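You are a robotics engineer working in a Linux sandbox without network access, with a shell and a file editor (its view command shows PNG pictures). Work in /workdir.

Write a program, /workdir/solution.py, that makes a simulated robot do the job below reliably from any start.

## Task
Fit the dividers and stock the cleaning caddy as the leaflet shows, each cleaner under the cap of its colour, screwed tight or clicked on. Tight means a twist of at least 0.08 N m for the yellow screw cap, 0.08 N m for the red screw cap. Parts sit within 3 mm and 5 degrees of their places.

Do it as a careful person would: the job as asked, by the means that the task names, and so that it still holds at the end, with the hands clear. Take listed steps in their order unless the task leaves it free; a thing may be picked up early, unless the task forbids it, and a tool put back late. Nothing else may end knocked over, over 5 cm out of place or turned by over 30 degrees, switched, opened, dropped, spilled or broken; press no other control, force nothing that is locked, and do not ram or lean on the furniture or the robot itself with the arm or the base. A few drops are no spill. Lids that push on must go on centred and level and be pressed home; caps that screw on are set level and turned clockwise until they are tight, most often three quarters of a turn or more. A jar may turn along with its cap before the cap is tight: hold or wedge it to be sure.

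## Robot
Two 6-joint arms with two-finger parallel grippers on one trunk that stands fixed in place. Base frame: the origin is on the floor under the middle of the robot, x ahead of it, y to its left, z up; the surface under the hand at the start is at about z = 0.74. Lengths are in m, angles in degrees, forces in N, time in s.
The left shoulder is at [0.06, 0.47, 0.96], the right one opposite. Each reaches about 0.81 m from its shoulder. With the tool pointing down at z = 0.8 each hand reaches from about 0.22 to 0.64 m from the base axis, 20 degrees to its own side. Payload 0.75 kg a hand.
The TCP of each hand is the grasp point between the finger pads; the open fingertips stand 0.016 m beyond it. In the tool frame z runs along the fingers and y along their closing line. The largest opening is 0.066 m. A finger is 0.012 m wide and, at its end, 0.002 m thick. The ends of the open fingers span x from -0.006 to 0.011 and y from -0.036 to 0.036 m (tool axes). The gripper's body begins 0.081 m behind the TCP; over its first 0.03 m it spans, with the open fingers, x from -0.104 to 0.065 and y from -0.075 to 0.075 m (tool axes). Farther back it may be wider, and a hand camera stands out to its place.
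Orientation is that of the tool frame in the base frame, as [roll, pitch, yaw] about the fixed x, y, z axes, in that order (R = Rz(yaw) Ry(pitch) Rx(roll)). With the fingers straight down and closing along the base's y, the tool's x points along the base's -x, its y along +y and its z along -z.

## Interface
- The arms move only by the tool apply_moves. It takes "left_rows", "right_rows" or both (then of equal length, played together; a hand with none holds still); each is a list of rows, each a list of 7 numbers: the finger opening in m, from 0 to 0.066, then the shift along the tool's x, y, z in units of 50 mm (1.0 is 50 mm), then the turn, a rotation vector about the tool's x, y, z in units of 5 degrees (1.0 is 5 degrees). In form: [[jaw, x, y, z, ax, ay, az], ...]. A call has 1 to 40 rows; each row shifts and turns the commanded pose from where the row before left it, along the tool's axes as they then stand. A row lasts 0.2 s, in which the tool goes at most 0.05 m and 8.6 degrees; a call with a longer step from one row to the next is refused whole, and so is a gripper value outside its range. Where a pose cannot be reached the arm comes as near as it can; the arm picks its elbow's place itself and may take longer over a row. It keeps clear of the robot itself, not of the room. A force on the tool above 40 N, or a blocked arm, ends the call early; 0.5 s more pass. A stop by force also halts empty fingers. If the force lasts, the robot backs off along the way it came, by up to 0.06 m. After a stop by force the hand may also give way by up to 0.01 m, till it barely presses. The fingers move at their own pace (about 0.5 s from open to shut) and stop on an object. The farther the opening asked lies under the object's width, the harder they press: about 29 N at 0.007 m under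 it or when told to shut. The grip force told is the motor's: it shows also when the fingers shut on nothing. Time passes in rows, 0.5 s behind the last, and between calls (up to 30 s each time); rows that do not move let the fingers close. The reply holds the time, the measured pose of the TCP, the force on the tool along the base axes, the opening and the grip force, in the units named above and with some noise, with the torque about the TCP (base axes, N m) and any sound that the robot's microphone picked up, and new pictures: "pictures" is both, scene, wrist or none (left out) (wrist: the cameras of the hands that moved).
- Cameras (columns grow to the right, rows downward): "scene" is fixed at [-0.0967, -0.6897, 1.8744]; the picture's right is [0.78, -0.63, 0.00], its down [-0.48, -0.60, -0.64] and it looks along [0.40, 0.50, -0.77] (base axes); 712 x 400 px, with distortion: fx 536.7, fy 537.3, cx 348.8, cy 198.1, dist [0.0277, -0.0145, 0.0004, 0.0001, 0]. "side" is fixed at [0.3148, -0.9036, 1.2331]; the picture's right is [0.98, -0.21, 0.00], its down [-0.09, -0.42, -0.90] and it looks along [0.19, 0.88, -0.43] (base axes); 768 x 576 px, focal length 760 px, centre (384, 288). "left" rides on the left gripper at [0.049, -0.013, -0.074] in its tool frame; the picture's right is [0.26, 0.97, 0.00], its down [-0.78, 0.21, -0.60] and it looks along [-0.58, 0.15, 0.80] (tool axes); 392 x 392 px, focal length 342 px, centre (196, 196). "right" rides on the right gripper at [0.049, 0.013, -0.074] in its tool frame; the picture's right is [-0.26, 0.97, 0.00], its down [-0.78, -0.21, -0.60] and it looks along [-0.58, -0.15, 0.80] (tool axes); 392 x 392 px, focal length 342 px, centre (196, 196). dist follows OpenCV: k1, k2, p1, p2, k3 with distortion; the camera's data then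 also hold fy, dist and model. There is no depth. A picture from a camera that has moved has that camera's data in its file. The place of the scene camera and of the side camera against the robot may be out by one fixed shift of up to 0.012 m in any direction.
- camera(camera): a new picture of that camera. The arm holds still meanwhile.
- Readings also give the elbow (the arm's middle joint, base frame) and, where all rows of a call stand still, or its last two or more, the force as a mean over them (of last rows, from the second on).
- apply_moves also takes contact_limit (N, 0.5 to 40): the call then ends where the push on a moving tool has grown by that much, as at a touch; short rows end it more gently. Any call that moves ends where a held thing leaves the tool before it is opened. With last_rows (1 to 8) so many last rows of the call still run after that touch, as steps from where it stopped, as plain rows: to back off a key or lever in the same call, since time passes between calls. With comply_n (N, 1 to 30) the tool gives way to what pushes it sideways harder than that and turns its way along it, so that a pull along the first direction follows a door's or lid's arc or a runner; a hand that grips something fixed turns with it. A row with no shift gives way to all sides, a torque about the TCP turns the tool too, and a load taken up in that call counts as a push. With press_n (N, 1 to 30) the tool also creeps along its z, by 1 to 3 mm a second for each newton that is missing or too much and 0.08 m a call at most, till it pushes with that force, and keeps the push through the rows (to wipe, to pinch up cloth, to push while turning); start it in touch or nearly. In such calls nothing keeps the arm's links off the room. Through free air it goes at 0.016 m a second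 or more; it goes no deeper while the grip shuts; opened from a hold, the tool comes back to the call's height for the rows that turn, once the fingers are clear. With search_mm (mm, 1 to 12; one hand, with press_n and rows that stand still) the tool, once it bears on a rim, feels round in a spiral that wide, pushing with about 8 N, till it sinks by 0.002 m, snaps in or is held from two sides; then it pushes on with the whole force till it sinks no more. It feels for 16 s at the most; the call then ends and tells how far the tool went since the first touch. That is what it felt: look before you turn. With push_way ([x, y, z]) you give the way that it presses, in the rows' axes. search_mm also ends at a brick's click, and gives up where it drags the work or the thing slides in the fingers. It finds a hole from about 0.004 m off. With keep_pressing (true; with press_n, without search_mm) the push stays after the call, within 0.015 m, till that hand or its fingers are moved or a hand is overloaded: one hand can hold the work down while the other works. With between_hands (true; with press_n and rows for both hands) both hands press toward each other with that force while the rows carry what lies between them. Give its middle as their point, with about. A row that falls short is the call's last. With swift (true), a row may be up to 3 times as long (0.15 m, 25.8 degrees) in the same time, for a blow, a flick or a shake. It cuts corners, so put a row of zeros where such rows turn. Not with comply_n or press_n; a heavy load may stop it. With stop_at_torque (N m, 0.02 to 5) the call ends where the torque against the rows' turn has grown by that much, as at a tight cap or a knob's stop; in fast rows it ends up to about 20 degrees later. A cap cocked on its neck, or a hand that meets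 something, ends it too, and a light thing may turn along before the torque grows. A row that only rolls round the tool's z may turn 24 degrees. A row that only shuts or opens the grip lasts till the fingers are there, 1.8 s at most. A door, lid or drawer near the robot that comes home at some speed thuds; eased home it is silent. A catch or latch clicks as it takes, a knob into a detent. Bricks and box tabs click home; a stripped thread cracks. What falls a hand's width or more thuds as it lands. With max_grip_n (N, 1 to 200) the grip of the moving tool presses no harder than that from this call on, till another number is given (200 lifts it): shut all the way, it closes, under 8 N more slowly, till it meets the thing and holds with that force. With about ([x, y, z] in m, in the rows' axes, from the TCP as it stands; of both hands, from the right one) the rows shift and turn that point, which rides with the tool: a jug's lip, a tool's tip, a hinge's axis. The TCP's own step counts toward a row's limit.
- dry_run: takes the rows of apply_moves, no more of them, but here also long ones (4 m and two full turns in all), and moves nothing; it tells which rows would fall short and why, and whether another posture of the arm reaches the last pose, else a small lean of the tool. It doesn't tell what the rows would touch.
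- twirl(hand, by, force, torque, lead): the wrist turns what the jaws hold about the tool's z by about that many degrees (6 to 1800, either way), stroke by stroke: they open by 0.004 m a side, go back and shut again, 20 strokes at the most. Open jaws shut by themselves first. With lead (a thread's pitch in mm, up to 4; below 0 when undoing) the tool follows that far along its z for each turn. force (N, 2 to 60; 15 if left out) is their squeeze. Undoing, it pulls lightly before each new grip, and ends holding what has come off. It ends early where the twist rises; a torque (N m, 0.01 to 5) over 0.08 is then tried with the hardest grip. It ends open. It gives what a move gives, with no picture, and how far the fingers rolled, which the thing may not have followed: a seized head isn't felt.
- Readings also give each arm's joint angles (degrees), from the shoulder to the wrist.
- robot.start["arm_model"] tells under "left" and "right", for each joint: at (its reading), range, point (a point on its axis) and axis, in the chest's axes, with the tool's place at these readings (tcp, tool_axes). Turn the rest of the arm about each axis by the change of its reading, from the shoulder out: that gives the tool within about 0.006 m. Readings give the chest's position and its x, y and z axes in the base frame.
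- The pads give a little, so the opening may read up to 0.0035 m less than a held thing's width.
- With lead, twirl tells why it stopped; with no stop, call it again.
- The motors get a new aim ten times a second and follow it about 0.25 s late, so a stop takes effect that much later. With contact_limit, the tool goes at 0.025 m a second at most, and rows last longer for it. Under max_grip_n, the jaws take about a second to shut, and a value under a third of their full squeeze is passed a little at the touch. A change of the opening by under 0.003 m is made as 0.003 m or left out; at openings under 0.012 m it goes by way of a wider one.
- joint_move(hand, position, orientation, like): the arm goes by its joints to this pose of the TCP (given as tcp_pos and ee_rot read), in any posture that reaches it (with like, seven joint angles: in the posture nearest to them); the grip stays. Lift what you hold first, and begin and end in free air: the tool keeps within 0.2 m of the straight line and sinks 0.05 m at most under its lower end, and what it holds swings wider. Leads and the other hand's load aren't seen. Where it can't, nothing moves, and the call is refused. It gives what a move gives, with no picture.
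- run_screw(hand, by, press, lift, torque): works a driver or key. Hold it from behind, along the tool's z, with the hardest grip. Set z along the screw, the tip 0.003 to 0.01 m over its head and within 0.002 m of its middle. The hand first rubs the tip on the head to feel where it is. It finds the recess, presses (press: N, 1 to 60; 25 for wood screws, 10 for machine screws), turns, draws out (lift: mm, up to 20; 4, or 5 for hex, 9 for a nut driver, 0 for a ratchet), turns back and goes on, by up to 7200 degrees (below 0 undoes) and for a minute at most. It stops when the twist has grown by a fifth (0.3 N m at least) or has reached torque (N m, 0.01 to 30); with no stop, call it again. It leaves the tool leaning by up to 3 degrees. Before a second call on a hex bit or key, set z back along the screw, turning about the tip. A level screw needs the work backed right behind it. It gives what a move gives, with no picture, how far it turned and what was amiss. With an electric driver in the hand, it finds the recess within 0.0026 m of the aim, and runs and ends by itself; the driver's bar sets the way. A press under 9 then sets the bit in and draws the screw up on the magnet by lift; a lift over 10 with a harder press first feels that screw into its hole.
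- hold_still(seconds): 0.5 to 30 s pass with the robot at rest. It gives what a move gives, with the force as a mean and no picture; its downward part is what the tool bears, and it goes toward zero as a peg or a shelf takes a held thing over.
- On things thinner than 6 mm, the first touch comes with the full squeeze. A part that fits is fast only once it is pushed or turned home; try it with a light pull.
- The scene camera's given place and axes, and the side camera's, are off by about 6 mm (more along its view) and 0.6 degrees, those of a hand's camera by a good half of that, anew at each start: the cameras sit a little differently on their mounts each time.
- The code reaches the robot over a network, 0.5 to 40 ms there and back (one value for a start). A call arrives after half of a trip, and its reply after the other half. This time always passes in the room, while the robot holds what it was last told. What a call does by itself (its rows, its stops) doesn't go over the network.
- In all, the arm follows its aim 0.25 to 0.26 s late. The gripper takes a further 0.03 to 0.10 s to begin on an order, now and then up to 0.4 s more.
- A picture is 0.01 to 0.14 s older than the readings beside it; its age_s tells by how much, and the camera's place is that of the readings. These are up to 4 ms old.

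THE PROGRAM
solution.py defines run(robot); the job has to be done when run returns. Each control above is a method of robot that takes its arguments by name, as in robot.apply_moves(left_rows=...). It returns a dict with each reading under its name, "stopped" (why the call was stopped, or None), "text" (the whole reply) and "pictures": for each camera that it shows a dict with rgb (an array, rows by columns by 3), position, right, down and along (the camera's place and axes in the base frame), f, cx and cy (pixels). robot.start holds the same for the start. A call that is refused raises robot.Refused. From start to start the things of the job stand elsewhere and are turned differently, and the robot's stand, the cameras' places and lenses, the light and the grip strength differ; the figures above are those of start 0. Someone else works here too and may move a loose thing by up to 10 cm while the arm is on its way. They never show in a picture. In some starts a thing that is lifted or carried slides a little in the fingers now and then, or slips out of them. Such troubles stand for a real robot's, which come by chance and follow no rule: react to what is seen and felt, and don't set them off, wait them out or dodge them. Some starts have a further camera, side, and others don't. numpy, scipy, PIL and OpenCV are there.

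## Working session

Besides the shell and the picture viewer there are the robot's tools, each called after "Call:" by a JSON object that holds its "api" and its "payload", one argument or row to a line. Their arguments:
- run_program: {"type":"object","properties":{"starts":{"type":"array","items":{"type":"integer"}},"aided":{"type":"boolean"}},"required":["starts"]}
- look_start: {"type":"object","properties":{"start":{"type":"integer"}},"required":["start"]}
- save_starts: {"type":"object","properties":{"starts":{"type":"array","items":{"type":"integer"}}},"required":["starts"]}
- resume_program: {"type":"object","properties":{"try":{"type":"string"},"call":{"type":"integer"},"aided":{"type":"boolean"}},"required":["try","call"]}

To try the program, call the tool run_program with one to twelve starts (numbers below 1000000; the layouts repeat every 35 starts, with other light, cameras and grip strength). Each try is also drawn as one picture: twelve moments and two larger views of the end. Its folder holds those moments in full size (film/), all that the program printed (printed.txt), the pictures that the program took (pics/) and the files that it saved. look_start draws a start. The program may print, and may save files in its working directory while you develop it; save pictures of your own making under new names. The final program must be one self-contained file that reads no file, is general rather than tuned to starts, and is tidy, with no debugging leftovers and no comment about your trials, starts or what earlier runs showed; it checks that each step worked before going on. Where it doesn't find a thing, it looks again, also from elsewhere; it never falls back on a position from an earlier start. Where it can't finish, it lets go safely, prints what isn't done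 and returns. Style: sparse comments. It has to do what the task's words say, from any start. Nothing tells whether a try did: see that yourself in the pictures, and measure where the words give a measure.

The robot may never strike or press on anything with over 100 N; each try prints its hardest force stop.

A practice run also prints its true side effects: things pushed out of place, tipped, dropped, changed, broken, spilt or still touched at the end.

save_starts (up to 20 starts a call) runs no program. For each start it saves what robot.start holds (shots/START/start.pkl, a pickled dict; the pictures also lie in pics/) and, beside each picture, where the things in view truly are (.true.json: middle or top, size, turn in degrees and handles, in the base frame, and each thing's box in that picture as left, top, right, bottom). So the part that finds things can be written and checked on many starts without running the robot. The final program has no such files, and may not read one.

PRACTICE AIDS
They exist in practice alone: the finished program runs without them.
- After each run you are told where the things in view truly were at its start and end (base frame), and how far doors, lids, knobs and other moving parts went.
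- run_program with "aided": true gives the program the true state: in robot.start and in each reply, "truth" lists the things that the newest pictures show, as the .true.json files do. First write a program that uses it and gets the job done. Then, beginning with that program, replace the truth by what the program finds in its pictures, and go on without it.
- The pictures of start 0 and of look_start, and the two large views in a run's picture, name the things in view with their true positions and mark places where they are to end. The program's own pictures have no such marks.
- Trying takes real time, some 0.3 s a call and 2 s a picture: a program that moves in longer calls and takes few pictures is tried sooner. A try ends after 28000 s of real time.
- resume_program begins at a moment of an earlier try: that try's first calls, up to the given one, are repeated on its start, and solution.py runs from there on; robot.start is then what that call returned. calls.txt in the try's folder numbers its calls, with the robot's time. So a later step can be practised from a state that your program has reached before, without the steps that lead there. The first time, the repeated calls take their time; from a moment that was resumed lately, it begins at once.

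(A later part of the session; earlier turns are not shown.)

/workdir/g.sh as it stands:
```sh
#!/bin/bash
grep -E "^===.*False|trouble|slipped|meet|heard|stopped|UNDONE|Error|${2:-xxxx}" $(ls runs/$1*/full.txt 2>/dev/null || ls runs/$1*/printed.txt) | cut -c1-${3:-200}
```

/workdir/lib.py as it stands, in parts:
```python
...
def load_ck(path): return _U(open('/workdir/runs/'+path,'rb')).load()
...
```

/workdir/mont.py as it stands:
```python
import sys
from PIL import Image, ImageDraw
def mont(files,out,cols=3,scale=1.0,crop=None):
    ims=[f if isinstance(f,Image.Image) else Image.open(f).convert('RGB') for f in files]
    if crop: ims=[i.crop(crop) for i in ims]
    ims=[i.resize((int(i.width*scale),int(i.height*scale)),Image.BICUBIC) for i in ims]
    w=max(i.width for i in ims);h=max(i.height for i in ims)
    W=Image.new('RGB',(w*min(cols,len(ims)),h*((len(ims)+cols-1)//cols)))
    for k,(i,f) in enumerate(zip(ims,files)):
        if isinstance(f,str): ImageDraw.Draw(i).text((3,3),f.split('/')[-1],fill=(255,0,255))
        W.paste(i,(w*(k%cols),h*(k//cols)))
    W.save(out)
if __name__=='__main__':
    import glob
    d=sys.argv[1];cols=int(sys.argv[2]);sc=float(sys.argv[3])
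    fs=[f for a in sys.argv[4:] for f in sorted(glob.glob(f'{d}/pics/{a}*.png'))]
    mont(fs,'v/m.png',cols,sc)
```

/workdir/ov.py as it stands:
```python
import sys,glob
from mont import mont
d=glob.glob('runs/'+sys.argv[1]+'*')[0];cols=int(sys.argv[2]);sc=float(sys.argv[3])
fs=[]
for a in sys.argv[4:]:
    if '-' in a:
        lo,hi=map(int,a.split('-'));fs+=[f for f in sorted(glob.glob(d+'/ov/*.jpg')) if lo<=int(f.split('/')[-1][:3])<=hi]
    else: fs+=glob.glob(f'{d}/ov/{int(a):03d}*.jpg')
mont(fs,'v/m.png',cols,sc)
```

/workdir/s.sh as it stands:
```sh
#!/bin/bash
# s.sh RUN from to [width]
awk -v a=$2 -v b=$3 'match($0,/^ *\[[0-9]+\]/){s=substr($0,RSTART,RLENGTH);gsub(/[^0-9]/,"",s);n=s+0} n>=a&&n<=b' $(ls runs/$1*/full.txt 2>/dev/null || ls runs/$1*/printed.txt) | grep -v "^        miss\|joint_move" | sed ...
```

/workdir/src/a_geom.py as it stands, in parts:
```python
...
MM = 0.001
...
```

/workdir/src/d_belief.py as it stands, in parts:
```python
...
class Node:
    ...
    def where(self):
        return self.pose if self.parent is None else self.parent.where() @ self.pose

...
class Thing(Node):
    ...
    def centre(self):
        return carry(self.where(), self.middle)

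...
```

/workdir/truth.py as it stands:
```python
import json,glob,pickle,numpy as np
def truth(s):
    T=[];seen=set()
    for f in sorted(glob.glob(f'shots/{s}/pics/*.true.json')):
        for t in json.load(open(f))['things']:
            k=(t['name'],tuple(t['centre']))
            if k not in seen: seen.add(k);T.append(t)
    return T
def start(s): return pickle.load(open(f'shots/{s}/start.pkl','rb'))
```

Call:
{"api": "run_program", "payload": {
  "starts": [4002,4003,4004],
  "aided": true
}}

```text
start 4002: the program ran to its end; ended at 546 s after 396 calls; force stops 0; side effects: none; picture: runs/041_start4002/film.png
truly, at the start (base frame, m): cleaning caddy middle [0.482, -0.072, 0.771], turned 162.0 degrees; long divider middle [0.668, 0.17, 0.772], turned -90.0 degrees; short divider middle [0.628, 0.17, 0.772], turned -90.0 degrees; short divider middle [0.588, 0.17, 0.772], turned -90.0 degrees; yellow bottle middle [0.492, -0.455, 0.8], turned -90.0 degrees; blue can middle [0.492, -0.295, 0.807], turned -90.0 degrees; orange can middle [0.588, -0.375, 0.807], turned -90.0 degrees; green shaker middle [0.588, -0.455, 0.792], turned -90.0 degrees; purple shaker middle [0.588, -0.295, 0.792], turned -90.0 degrees; red bottle middle [0.492, -0.375, 0.8], turned -90.0 degrees; yellow screw cap middle [0.448, 0.17, 0.753], turned -90.0 degrees; blue spray cap middle [0.526, 0.092, 0.76], turned -90.0 degrees; orange spray cap middle [0.448, 0.248, 0.76], turned -90.0 degrees; green shaker lid middle [0.526, 0.17, 0.751], turned -90.0 degrees; purple shaker lid middle [0.448, 0.092, 0.751], turned -90.0 degrees; red screw cap middle [0.526, 0.248, 0.753], turned -90.0 degrees
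truly, at the end (base frame, m): cleaning caddy middle [0.303, 0.032, 0.771], turned -92.0 degrees; long divider middle [0.303, 0.032, 0.772], turned -92.0 degrees; short divider middle [0.305, 0.066, 0.772], turned -2.0 degrees; short divider middle [0.302, -0.002, 0.772], turned -2.0 degrees; yellow bottle middle [0.492, -0.455, 0.8], turned -90.0 degrees; blue can middle [0.492, -0.295, 0.807], turned -90.0 degrees; orange can middle [0.588, -0.375, 0.807], turned -90.0 degrees; green shaker middle [0.588, -0.455, 0.792], turned -90.0 degrees; purple shaker middle [0.588, -0.295, 0.792], turned -90.0 degrees; red bottle middle [0.492, -0.375, 0.8], turned -90.0 degrees; yellow screw cap middle [0.427, 0.167, 0.753], turned -87.0 degrees; blue spray cap middle [0.508, 0.093, 0.76], turned -87.0 degrees; orange spray cap middle [0.406, 0.227, 0.76], turned -96.0 degrees; green shaker lid middle [0.502, 0.167, 0.751], turned -86.0 degrees; purple shaker lid middle [0.432, 0.089, 0.751], turned -87.0 degrees; red screw cap middle [0.494, 0.262, 0.753], turned -91.0 degrees
=== long divider True call 74
=== short divider 1 True call 251
=== short divider 2 True call 391
trouble: TEST drop lift
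trouble: TEST drop now
slide 0.024746152442543523
trouble: the red cap cannot be found
direct short divider 2 left 2.16 [ 18.00   0.00  45.00]
trouble: the short divider 1 is not down in its place
pinch left 6.931659210670233 [ 19.40   0.00  27.95] 0.0558911631473518
trouble: TEST drop lift
trouble: the hands cannot pass the short divider 2
meeting 57.202248668942815 47.1488476721801 [-56.40   0.00  45.00] [ 4
trouble: the short divider 2 does not go down
meeting 19.999999999999993 11.721462561462259 [ 45.00   0.00  45.00] [

start 4003: the program ran to its end; ended at 636 s after 450 calls; force stops 0; side effects: none; picture: runs/041_start4003/film.png
truly, at the start (base frame, m): cleaning caddy middle [0.543, -0.077, 0.771], turned -177.0 degrees; long divider middle [0.668, 0.17, 0.772], turned -90.0 degrees; short divider middle [0.628, 0.17, 0.772], turned -90.0 degrees; short divider middle [0.588, 0.17, 0.772], turned -90.0 degrees; yellow bottle middle [0.485, -0.454, 0.8], turned -91.0 degrees; blue can middle [0.488, -0.294, 0.807], turned -91.0 degrees; orange can middle [0.582, -0.376, 0.807], turned -91.0 degrees; green shaker middle [0.581, -0.456, 0.792], turned -91.0 degrees; purple shaker middle [0.584, -0.296, 0.792], turned -91.0 degrees; red bottle middle [0.486, -0.374, 0.8], turned -91.0 degrees; yellow screw cap middle [0.448, 0.17, 0.753], turned -90.0 degrees; blue spray cap middle [0.526, 0.092, 0.76], turned -90.0 degrees; orange spray cap middle [0.463, 0.34, 0.756], turned 36.0 degrees; green shaker lid middle [0.526, 0.17, 0.751], turned -90.0 degrees; purple shaker lid middle [0.448, 0.092, 0.751], turned -90.0 degrees; red screw cap middle [0.526, 0.248, 0.753], turned -90.0 degrees
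truly, at the end (base frame, m): cleaning caddy middle [0.309, 0.032, 0.771], turned -93.0 degrees; long divider middle [0.31, 0.032, 0.772], turned -93.0 degrees; short divider middle [0.311, 0.066, 0.772], turned 177.0 degrees; short divider middle [0.308, -0.002, 0.772], turned 177.0 degrees; yellow bottle middle [0.485, -0.454, 0.8], turned -91.0 degrees; blue can middle [0.488, -0.294, 0.807], turned -91.0 degrees; orange can middle [0.582, -0.376, 0.807], turned -91.0 degrees; green shaker middle [0.581, -0.456, 0.792], turned -91.0 degrees; purple shaker middle [0.584, -0.296, 0.792], turned -91.0 degrees; red bottle middle [0.486, -0.374, 0.8], turned -91.0 degrees; yellow screw cap middle [0.428, 0.168, 0.753], turned -87.0 degrees; blue spray cap middle [0.51, 0.094, 0.76], turned -88.0 degrees; orange spray cap middle [0.463, 0.34, 0.756], turned 36.0 degrees; green shaker lid middle [0.505, 0.172, 0.751], turned -87.0 degrees; purple shaker lid middle [0.432, 0.09, 0.751], turned -87.0 degrees; red screw cap middle [0.503, 0.249, 0.753], turned -87.0 degrees
=== long divider True call 212
=== short divider 1 True call 275
=== short divider 2 True call 445
trouble: stopped on the way: stopped in row 1 (right hand): the held t
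trouble: stopped on the way: stopped in row 3 (left hand): the held th
direct long divider left 24.4 [ 70.00   0.00  45.00]
trouble: the long divider does not go down
trouble: the long divider does not go down
trouble: the hands cannot pass the long divider
trouble: the long divider does not go down
trouble: TEST drop now
direct short divider 2 left 2.16 [ 18.00   0.00  45.00]
pinch left 18.27628215125787 [ 44.40   0.00  27.95] 0.0556965168478723
trouble: TEST drop lift
meeting 48.3588567320902 49.70752231915434 [-56.40   0.00  45.00] [ 41
trouble: the short divider 2 does not go down
trouble: the short divider 2 does not go down
meeting 19.999999999999993 13.845593984976814 [ 45.00   0.00  45.00] [
trouble: the short divider 2 does not go down

start 4004: the program ran to its end; ended at 467 s after 321 calls; force stops 0; side effects: none; picture: runs/041_start4004/film.png
truly, at the start (base frame, m): cleaning caddy middle [0.472, -0.09, 0.771], turned -167.0 degrees; long divider middle [0.668, 0.17, 0.772], turned -90.0 degrees; short divider middle [0.628, 0.17, 0.772], turned -90.0 degrees; short divider middle [0.588, 0.17, 0.772], turned -90.0 degrees; yellow bottle middle [0.482, -0.456, 0.8], turned -87.0 degrees; blue can middle [0.474, -0.297, 0.807], turned -87.0 degrees; orange can middle [0.574, -0.371, 0.807], turned -87.0 degrees; green shaker middle [0.578, -0.451, 0.792], turned -87.0 degrees; purple shaker middle [0.569, -0.291, 0.792], turned -87.0 degrees; red bottle middle [0.478, -0.376, 0.8], turned -87.0 degrees; yellow screw cap middle [0.448, 0.17, 0.753], turned -90.0 degrees; blue spray cap middle [0.526, 0.092, 0.76], turned -90.0 degrees; orange spray cap middle [0.448, 0.248, 0.76], turned -90.0 degrees; green shaker lid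 middle [0.526, 0.17, 0.751], turned -90.0 degrees; purple shaker lid middle [0.448, 0.092, 0.751], turned -90.0 degrees; red screw cap middle [0.526, 0.248, 0.753], turned -90.0 degrees
truly, at the end (base frame, m): cleaning caddy middle [0.26, 0.024, 0.771], turned -81.0 degrees; long divider middle [0.261, 0.024, 0.772], turned 98.0 degrees; short divider middle [0.268, -0.023, 0.799], turned -172.0 degrees; short divider middle [0.244, 0.023, 0.788], turned -172.0 degrees; yellow bottle middle [0.482, -0.456, 0.8], turned -87.0 degrees; blue can middle [0.474, -0.297, 0.807], turned -87.0 degrees; orange can middle [0.574, -0.371, 0.807], turned -87.0 degrees; green shaker middle [0.578, -0.451, 0.792], turned -87.0 degrees; purple shaker middle [0.569, -0.291, 0.792], turned -87.0 degrees; red bottle middle [0.478, -0.376, 0.8], turned -87.0 degrees; yellow screw cap middle [0.405, 0.211, 0.753], turned -108.0 degrees; blue spray cap middle [0.442, 0.081, 0.76], turned -81.0 degrees; orange spray cap middle [0.449, 0.281, 0.76], turned -137.0 degrees; green shaker lid middle [0.447, 0.169, 0.751], turned -120.0 degrees; purple shaker lid middle [0.383, 0.124, 0.751], turned -118.0 degrees; red screw cap middle [0.478, 0.233, 0.753], turned -107.0 degrees
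=== long divider True call 93
=== short divider 1 False call 306
trouble: TEST drop now
direct long divider left 26.6 [-55.00   0.00  45.00]
trouble: TEST drop now
direct short divider 1 left 25.4 [-45.00   0.00  45.00]
trouble: the fingers missed the short divider 1
direct short divider 1 left 2.16 [-18.00   0.00  45.00]
trouble: the short divider 1 sticks
direct short divider 1 left 2.16 [ 18.00   0.00  45.00]
trouble: the short divider 1 is not where it was
direct short divider 1 left 32.16 [ 18.00   0.00  45.00]
trouble: the caddy is not seen where it should be
trouble: the short divider 1 does not go down
trouble: the hands cannot pass the short divider 1
trouble: the short divider 1 does not go down
trouble: the short divider 1 does not go down
```

```bash
cd /workdir; ./g.sh 041_start4003 "located|   off|END|direct|pinch|post|checkpoint|TRUE long" 130 | sed 's/  */ /g' | sed -n 3,62p
```

```text
the caddy slipped out
 post az 129 dip 31 dist 0.29
[86] 137s 3 l [0.6393, 0.2433, 0.8331] w0.0 g25.4 F[-5.3, 1.1, -0.4] stopped in row 3 (left hand): the held thing left the tool; 
trouble: stopped on the way: stopped in row 3 (left hand): the held thing left the tool; the commanded pose is now the measured on
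 TRUE long divider [0.645, 0.18, 0.772] yaw=-88.0 tilt=0 foot_top_z=[0.744, 0.8]
the long divider slipped out
=== checkpoint 097 call 97
 located [654.30 178.42 777.58] up [ -0.04 -0.01 1.00] along [ -0.04 1.00 0.00] 2817 2361.9314 2619.7866
 TRUE long divider [0.645, 0.18, 0.772] yaw=-88.0 tilt=0 foot_top_z=[0.744, 0.8]
=== checkpoint 106 call 106
 direct long divider left 24.4 [ 70.00 0.00 45.00]
 post az -128 dip 42 dist 0.29
 off [ 0.44 -5.51 8.08 0.34 0.24 -0.11]
 off [ -0.21 -0.36 -0.79 -0.09 -0.03 0.16]
 off [ 2.25 -4.22 50.97 -4.96 0.11 1.37]
trouble: the long divider does not go down
 TRUE long divider [0.305, 0.027, 0.821] yaw=-90.0 tilt=5 foot_top_z=[0.785, 0.857]
 post az -52 dip 31 dist 0.25
 off [ 4.80 -2.90 12.47 0.75 0.54 0.00]
 off [ 0.42 0.65 -0.89 0.19 0.25 0.09]
 off [ 2.00 -4.14 49.83 -4.82 -0.09 0.90]
trouble: the long divider does not go down
 TRUE long divider [0.305, 0.026, 0.821] yaw=-91.0 tilt=5 foot_top_z=[0.785, 0.857]
=== checkpoint 152 call 152
 located [358.57 -33.79 987.60] up [ 0.00 -0.20 0.98] along [ -0.16 0.97 0.20] 4691 3569.621 4326.751
 TRUE long divider [0.353, -0.032, 0.987] yaw=-81.0 tilt=11 foot_top_z=[0.94, 1.034]
=== checkpoint 161 call 161
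trouble: the hands cannot pass the long divider
 TRUE long divider [0.353, -0.032, 0.987] yaw=-81.0 tilt=11 foot_top_z=[0.94, 1.034]
 post az -129 dip 42 dist 0.29
 off [ 3.04 -0.02 9.72 -0.33 1.92 -0.40]
 off [ -0.90 0.78 -1.07 0.23 0.13 -0.56]
 off [ 2.17 -3.97 48.77 -5.48 0.51 1.16]
trouble: the long divider does not go down
 TRUE long divider [0.308, 0.028, 0.819] yaw=-91.0 tilt=6 foot_top_z=[0.782, 0.857]
 post az -52 dip 32 dist 0.29
 off [ 1.35 0.08 9.55 0.26 0.29 0.03]
 off [ 0.06 1.52 -2.93 0.53 0.15 -0.17]
 off [ -0.88 0.29 38.33 0.41 0.50 -0.56]
 off [ -0.90 1.28 19.70 0.04 0.20 -0.33]
 off [ -0.67 -1.65 1.57 -0.21 0.21 0.13]
 END off [ 0.10 -0.05 -0.24 -0.27 -0.23 0.28]
 post az -84 dip 32 dist 0.29
trouble: TEST drop now
the short divider 1 slipped out
=== checkpoint 236 call 236
 located [618.51 179.56 762.16] up [ 1.00 0.03 0.07] along [ -0.03 1.00 -0.01] 4751 4473.494 4491.7764
 TRUE long divider [0.305, 0.027, 0.772] yaw=-92.0 tilt=0 foot_top_z=[0.744, 0.8]
=== checkpoint 245 call 245
 direct short divider 2 left 2.16 [ 18.00 0.00 45.00]
 post az -128 dip 32 dist 0.29
 off [ 2.33 -1.38 14.26 -0.02 0.12 -0.43]
 off [ -1.85 -0.32 -1.22 -0.15 0.05 -0.07]
 off [ -0.24 0.82 41.92 0.02 0.13 0.02]
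 off [ -0.20 -0.35 21.69 0.01 0.32 -0.08]
 off [ 0.60 0.10 2.84 0.14 0.48 -0.05]
 END off [ -0.21 0.29 0.42 0.05 -0.13 -0.08]
=== checkpoint 275 call 275
 located [620.82 180.03 762.39] up [ 1.00 0.03 0.05] along [ -0.03 1.00 -0.02] 6312 5184.872 5463.6787
 TRUE long divider [0.306, 0.028, 0.772] yaw=-92.0 tilt=0 foot_top_z=[0.744, 0.8]
```

```bash
cd /workdir; ./s.sh 041_start4003 114 128 200 | grep -v "TRUE short"; grep -c "does not go down" runs/03[5-8]*/printed.txt | grep -v ":0"; grep -h "does not go down" runs/03[5-8]*/printed.txt | sort | uniq -c;  ./g.sh 041_start4003 "located|   off|END|direct|pinch|post|checkpoint" 130 | sed 's/  */ /g' | sed -n 54,100p
```

```text
[114] 172s 4 r [0.2091, -0.0795, 0.9284] w0.0659 g0.1 F[0.7, 3.2, 0.1] 
 post az -128 dip 42 dist 0.29
[115] 178s 28 l [0.3013, 0.0978, 0.8731] w0.0018 g32.6 F[0.3, -1.3, 1.4] 
 [116] left sees caddy:0.95 long_divid:0.82
 [117] right sees blue_cap:1.00 green_cap:1.00 red_cap:1.00 caddy:0.63 long_divid:0.95 short_divi:0.79 short_divi:1.00
 off [ 0.44 -5.51 8.08 0.34 0.24 -0.11]
[118] 180s 2 l [0.2999, 0.1036, 0.8636] w0.0018 g32.5 F[0.9, -1.6, 0.7] 
 [119] left sees caddy:0.90 long_divid:0.74
 [120] right sees purple_cap:1.00 blue_cap:1.00 green_cap:1.00 red_cap:1.00 caddy:0.65 long_divid:0.98 short_divi:0.88 short_divi:1.00
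 off [ -0.21 -0.36 -0.79 -0.09 -0.03 0.16]
[121] 184s 17 l [0.3043, 0.1002, 0.8369] w0.0018 g32.8 F[-1.5, 3.1, 1.0] 
 [122] left sees caddy:0.78 long_divid:0.85
 [123] right sees purple_cap:0.95 blue_cap:1.00 green_cap:1.00 red_cap:1.00 caddy:0.67 long_divid:0.94 short_divi:0.88 short_divi:1.00
 off [ 2.25 -4.22 50.97 -4.96 0.11 1.37]
trouble: the long divider does not go down
 TRUE long divider [0.305, 0.027, 0.821] yaw=-90.0 tilt=5 foot_top_z=[0.785, 0.857]
[125] 186s 4 l [0.3074, 0.0968, 0.9011] w0.0018 g33.1 F[0.5, 0.0, -3.4] 
[127] 187s 1 r [0.209, -0.0795, 0.9273] w0.0659 g0.0 F[2.1, 4.0, -1.2] 
[128] 188s 3 r [0.2122, -0.0785, 0.9596] w0.0659 g0.1 F[0.5, 0.0, -2.4] 
runs/035_start2001/printed.txt:1
runs/035_start2006/printed.txt:1
runs/035_start2013/printed.txt:1
runs/036_start1005/printed.txt:1
runs/037_start3010/printed.txt:1
runs/038_start3034/printed.txt:1
runs/038_start3038/printed.txt:3
      4 trouble: the long divider does not go down
      1 trouble: the short divider 1 does not go down
      3 trouble: the short divider 2 does not go down
      1 trouble: the yellow bottle does not go down
=== checkpoint 284 call 284
 pinch left 18.27628215125787 [ 44.40 0.00 27.95] 0.05569651684787232
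trouble: TEST drop lift
=== checkpoint 305 call 305
 located [361.11 -34.13 992.52] up [ 0.99 0.11 -0.10] along [ -0.11 0.99 0.00] 2762 2685.2817 2727.373
=== checkpoint 314 call 314
 meeting 48.3588567320902 49.70752231915434 [-56.40 0.00 45.00] [ 41.66 47.87 41.53 47.52 81.23 24.15] [ 54.00 5.08 10
 post az 57 dip 32 dist 0.25
 off [ 2.37 0.71 13.73 0.37 0.63 -0.37]
 off [ 0.28 -0.09 0.71 0.41 0.47 -0.20]
 off [ 0.30 -0.25 38.54 -0.13 -0.08 0.06]
 off [ 0.05 0.08 21.54 -0.21 0.20 -0.04]
 off [ 2.71 3.34 21.30 0.99 -0.39 -0.18]
trouble: the short divider 2 does not go down
 post az 102 dip 32 dist 0.29
 off [ 0.81 -1.00 8.33 -0.35 0.83 -0.32]
 off [ 0.48 -1.67 -1.79 -0.73 0.46 0.04]
 off [ -0.52 -0.51 43.04 -0.29 0.15 0.23]
 off [ 0.14 -0.86 22.32 -0.62 0.15 -0.00]
 off [ 0.88 0.04 20.47 -0.19 -0.46 0.14]
trouble: the short divider 2 does not go down
=== checkpoint 381 call 381
 located [421.01 -34.03 927.85] up [ 0.07 -0.00 1.00] along [ 0.93 -0.35 -0.07] 2020 1743.297 1937.4198
=== checkpoint 390 call 390
 meeting 19.999999999999993 13.845593984976814 [ 45.00 0.00 45.00] [ 45.58 17.91 81.25 13.93 68.92 119.51] [ 55.41 30.90
 post az -110 dip 32 dist 0.25
 off [ 3.92 0.57 7.57 0.01 -3.26 -0.67]
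 off [ 0.79 0.23 0.55 0.05 0.23 0.19]
 off [ -6.01 -0.42 50.03 -0.03 8.13 1.64]
trouble: the short divider 2 does not go down
 post az -110 dip 32 dist 0.25
 off [ 0.38 2.02 11.62 0.38 0.41 -0.30]
 off [ -0.31 0.90 -0.88 0.14 -0.07 -0.12]
 off [ -0.56 0.58 41.47 -0.34 -0.20 0.00]
 off [ 0.35 -0.29 24.62 -0.30 -0.61 -0.08]
 off [ 0.56 -0.55 8.24 -0.87 -1.35 -0.08]
 END off [ -0.70 0.22 0.14 -0.01 -0.19 -0.03]
```

```bash
cd /workdir; ./g.sh 041_start4002 "located|   off|END|direct|pinch|checkpoint|TRUE short" 130 | sed 's/  */ /g' | sed -n 12,48p; echo; ./g.sh 041_start4004 "located|END|direct|pinch|checkpoint|TRUE short|flipped" 130 | sed 's/  */ /g' | sed -n 12,66p
```

```text
=== checkpoint 098 call 98
 located [514.84 250.30 764.50] up [ 0.64 0.77 0.07] along [ -0.77 0.64 0.04] 4841 4717.047 4808.5996
 TRUE short divider [0.51, 0.254, 0.764] yaw=141.0 tilt=90 foot_top_z=[0.763, 0.766]
 TRUE short divider [0.583, 0.17, 0.772] yaw=-89.0 tilt=0 foot_top_z=[0.744, 0.8]
=== checkpoint 107 call 107
trouble: the red cap cannot be found
 TRUE short divider [0.49, 0.253, 0.764] yaw=143.0 tilt=90 foot_top_z=[0.763, 0.766]
 TRUE short divider [0.565, 0.172, 0.772] yaw=-87.0 tilt=4 foot_top_z=[0.744, 0.8]
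=== checkpoint 193 call 193
 located [500.00 253.96 764.57] up [ 0.62 0.78 0.08] along [ -0.78 0.63 -0.04] 4224 3910.5046 4015.063
 TRUE short divider [0.49, 0.253, 0.764] yaw=143.0 tilt=90 foot_top_z=[0.763, 0.766]
 TRUE short divider [0.565, 0.172, 0.772] yaw=-87.0 tilt=4 foot_top_z=[0.744, 0.8]
=== checkpoint 202 call 202
 direct short divider 2 left 2.16 [ 18.00 0.00 45.00]
 off [ -1.84 2.31 11.87 -0.10 -0.71 -0.19]
 off [ 1.25 -0.94 1.40 -0.08 -0.10 0.26]
 off [ 0.94 -0.69 43.35 0.04 -0.11 -0.19]
 off [ -1.09 -1.18 21.63 -0.03 0.45 -0.07]
 off [ -1.45 -0.75 2.82 -0.24 0.11 -0.25]
 END off [ 5.31 -5.36 1.12 -3.78 -0.39 -0.72]
trouble: the short divider 1 is not down in its place
 TRUE short divider [0.491, 0.253, 0.764] yaw=143.0 tilt=90 foot_top_z=[0.763, 0.766]
 TRUE short divider [0.3, -0.006, 0.772] yaw=0.0 tilt=0 foot_top_z=[0.744, 0.8]
=== checkpoint 242 call 242
 located [304.07 -5.92 770.35] up [ -0.00 0.00 1.00] along [ -1.00 0.02 -0.00] 2416 1962.8684 2035.8096
 TRUE short divider [0.491, 0.253, 0.764] yaw=143.0 tilt=90 foot_top_z=[0.763, 0.766]
 TRUE short divider [0.3, -0.006, 0.772] yaw=0.0 tilt=0 foot_top_z=[0.744, 0.8]
=== checkpoint 251 call 251
=== checkpoint 251 call 251
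 located [498.16 253.83 764.87] up [ 0.62 0.78 0.05] along [ -0.78 0.62 -0.01] 5856 5506.7915 5621.095
 TRUE short divider [0.491, 0.253, 0.764] yaw=143.0 tilt=90 foot_top_z=[0.763, 0.766]
 TRUE short divider [0.3, -0.006, 0.772] yaw=0.0 tilt=0 foot_top_z=[0.744, 0.8]
=== checkpoint 260 call 260
 pinch left 6.931659210670233 [ 19.40 0.00 27.95] 0.055891163147351805
trouble: TEST drop lift
 TRUE short divider [0.488, 0.256, 0.814] yaw=139.0 tilt=87 foot_top_z=[0.807, 0.82]
 TRUE short divider [0.3, -0.006, 0.772] yaw=0.0 tilt=0 foot_top_z=[0.744, 0.8]

 TRUE short divider [0.607, 0.167, 0.768] yaw=-91.0 tilt=35 foot_top_z=[0.744, 0.792]
 TRUE short divider [0.59, 0.183, 0.772] yaw=-91.0 tilt=4 foot_top_z=[0.744, 0.8]
the short divider 1 slipped out
=== checkpoint 115 call 115
 located [604.50 174.58 769.25] up [ 0.58 -0.04 -0.81] along [ 0.02 1.00 -0.04] 2337 2222.2744 2268.423
 TRUE short divider [0.607, 0.167, 0.768] yaw=-91.0 tilt=35 foot_top_z=[0.744, 0.792]
 TRUE short divider [0.59, 0.183, 0.772] yaw=-91.0 tilt=4 foot_top_z=[0.744, 0.8]
 flipped
=== checkpoint 124 call 124
 direct short divider 1 left 25.4 [-45.00 0.00 45.00]
trouble: the fingers missed the short divider 1
 TRUE short divider [0.608, 0.166, 0.772] yaw=-90.0 tilt=14 foot_top_z=[0.744, 0.799]
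 TRUE short divider [0.6, 0.181, 0.775] yaw=-90.0 tilt=5 foot_top_z=[0.744, 0.805]
=== checkpoint 141 call 141
 located [601.36 174.87 771.78] up [ -0.22 0.00 0.97] along [ -0.01 1.00 -0.01] 3118 2948.7712 2996.4775
 TRUE short divider [0.608, 0.166, 0.772] yaw=-90.0 tilt=13 foot_top_z=[0.744, 0.799]
 TRUE short divider [0.6, 0.181, 0.772] yaw=-90.0 tilt=4 foot_top_z=[0.744, 0.8]
=== checkpoint 150 call 150
 direct short divider 1 left 2.16 [-18.00 0.00 45.00]
trouble: the short divider 1 sticks
 TRUE short divider [0.609, 0.168, 0.772] yaw=-90.0 tilt=13 foot_top_z=[0.744, 0.799]
 TRUE short divider [0.601, 0.184, 0.772] yaw=-90.0 tilt=4 foot_top_z=[0.744, 0.8]
=== checkpoint 172 call 172
 located [603.53 176.55 771.50] up [ -0.23 0.01 0.97] along [ -0.01 1.00 -0.01] 3036 2872.441 2914.996
 TRUE short divider [0.609, 0.168, 0.772] yaw=-90.0 tilt=13 foot_top_z=[0.744, 0.799]
 TRUE short divider [0.601, 0.184, 0.772] yaw=-90.0 tilt=4 foot_top_z=[0.744, 0.8]
=== checkpoint 181 call 181
 direct short divider 1 left 2.16 [ 18.00 0.00 45.00]
trouble: the short divider 1 is not where it was
 TRUE short divider [0.609, 0.168, 0.772] yaw=-90.0 tilt=13 foot_top_z=[0.744, 0.799]
 TRUE short divider [0.601, 0.184, 0.772] yaw=-90.0 tilt=4 foot_top_z=[0.744, 0.8]
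=== checkpoint 194 call 194
 located [601.92 176.95 775.47] up [ -0.28 0.01 0.96] along [ -0.02 1.00 -0.02] 2915 2741.6023 2796.7812
 TRUE short divider [0.609, 0.168, 0.772] yaw=-90.0 tilt=13 foot_top_z=[0.744, 0.799]
 TRUE short divider [0.601, 0.184, 0.772] yaw=-90.0 tilt=4 foot_top_z=[0.744, 0.8]
=== checkpoint 203 call 203
 direct short divider 1 left 32.16 [ 18.00 0.00 45.00]
trouble: the caddy is not seen where it should be
 TRUE short divider [0.306, -0.011, 0.85] yaw=179.0 tilt=25 foot_top_z=[0.797, 0.904]
 TRUE short divider [0.322, -0.008, 0.857] yaw=179.0 tilt=29 foot_top_z=[0.801, 0.914]
trouble: the short divider 1 does not go down
 TRUE short divider [0.267, -0.012, 0.83] yaw=-171.0 tilt=4 foot_top_z=[0.8, 0.859]
 TRUE short divider [0.284, -0.007, 0.829] yaw=-171.0 tilt=5 foot_top_z=[0.797, 0.86]
=== checkpoint 245 call 245
 located [359.23 -32.67 989.37] up [ -0.43 0.13 0.89] along [ 0.85 0.40 0.35] 3212 2780.4458 2969.6992
 TRUE short divider [0.359, -0.035, 0.99] yaw=-156.0 tilt=25 foot_top_z=[0.942, 1.038]
 TRUE short divider [0.373, -0.026, 0.995] yaw=-154.0 tilt=29 foot_top_z=[0.943, 1.047]
=== checkpoint 254 call 254
trouble: the hands cannot pass the short divider 1
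 TRUE short divider [0.359, -0.035, 0.99] yaw=-156.0 tilt=25 foot_top_z=[0.942, 1.038]
 TRUE short divider [0.373, -0.026, 0.995] yaw=-154.0 tilt=29 foot_top_z=[0.943, 1.047]
trouble: the short divider 1 does not go down
 TRUE short divider [0.263, -0.013, 0.828] yaw=-170.0 tilt=3 foot_top_z=[0.799, 0.858]
 TRUE short divider [0.279, -0.007, 0.827] yaw=-170.0 tilt=4 foot_top_z=[0.796, 0.859]
trouble: the short divider 1 does not go down
```

```bash
cd /workdir; cat > t55.py <<'E'
from lib import *
for f in sys.argv[2:]:
    n,job=load_ck(sys.argv[1]+f'/ck_{f}.pkl')
    for d in job.dividers[1:]: print(f,d.name,d.fallen,d.centre()/MM,d.where()[:3,2])
E
python3 t55.py 041_start4004 115 124 150 181 203; python3 ov.py 041_start4004 4 0.8 116-127 142-153
```

```text
115 short divider 1 True [622.20 173.41 771.95] [  0.00   0.00   1.00]
115 short divider 2 False [589.02 187.07 772.45] [ -0.03  -0.01   1.00]
124 short divider 1 True [604.50 174.58 769.25] [ -0.58   0.04   0.81]
124 short divider 2 False [588.32 187.79 772.73] [ -0.03  -0.01   1.00]
150 short divider 1 True [601.36 174.87 771.78] [ -0.22   0.00   0.97]
150 short divider 2 False [593.64 188.90 773.69] [ -0.07   0.01   1.00]
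181 short divider 1 True [603.53 176.55 771.50] [ -0.23   0.01   0.97]
181 short divider 2 False [596.58 191.50 773.99] [ -0.13   0.01   0.99]
203 short divider 1 True [601.92 176.95 775.47] [ -0.28   0.01   0.96]
203 short divider 2 False [597.03 191.65 772.93] [ -0.02   0.00   1.00]
```

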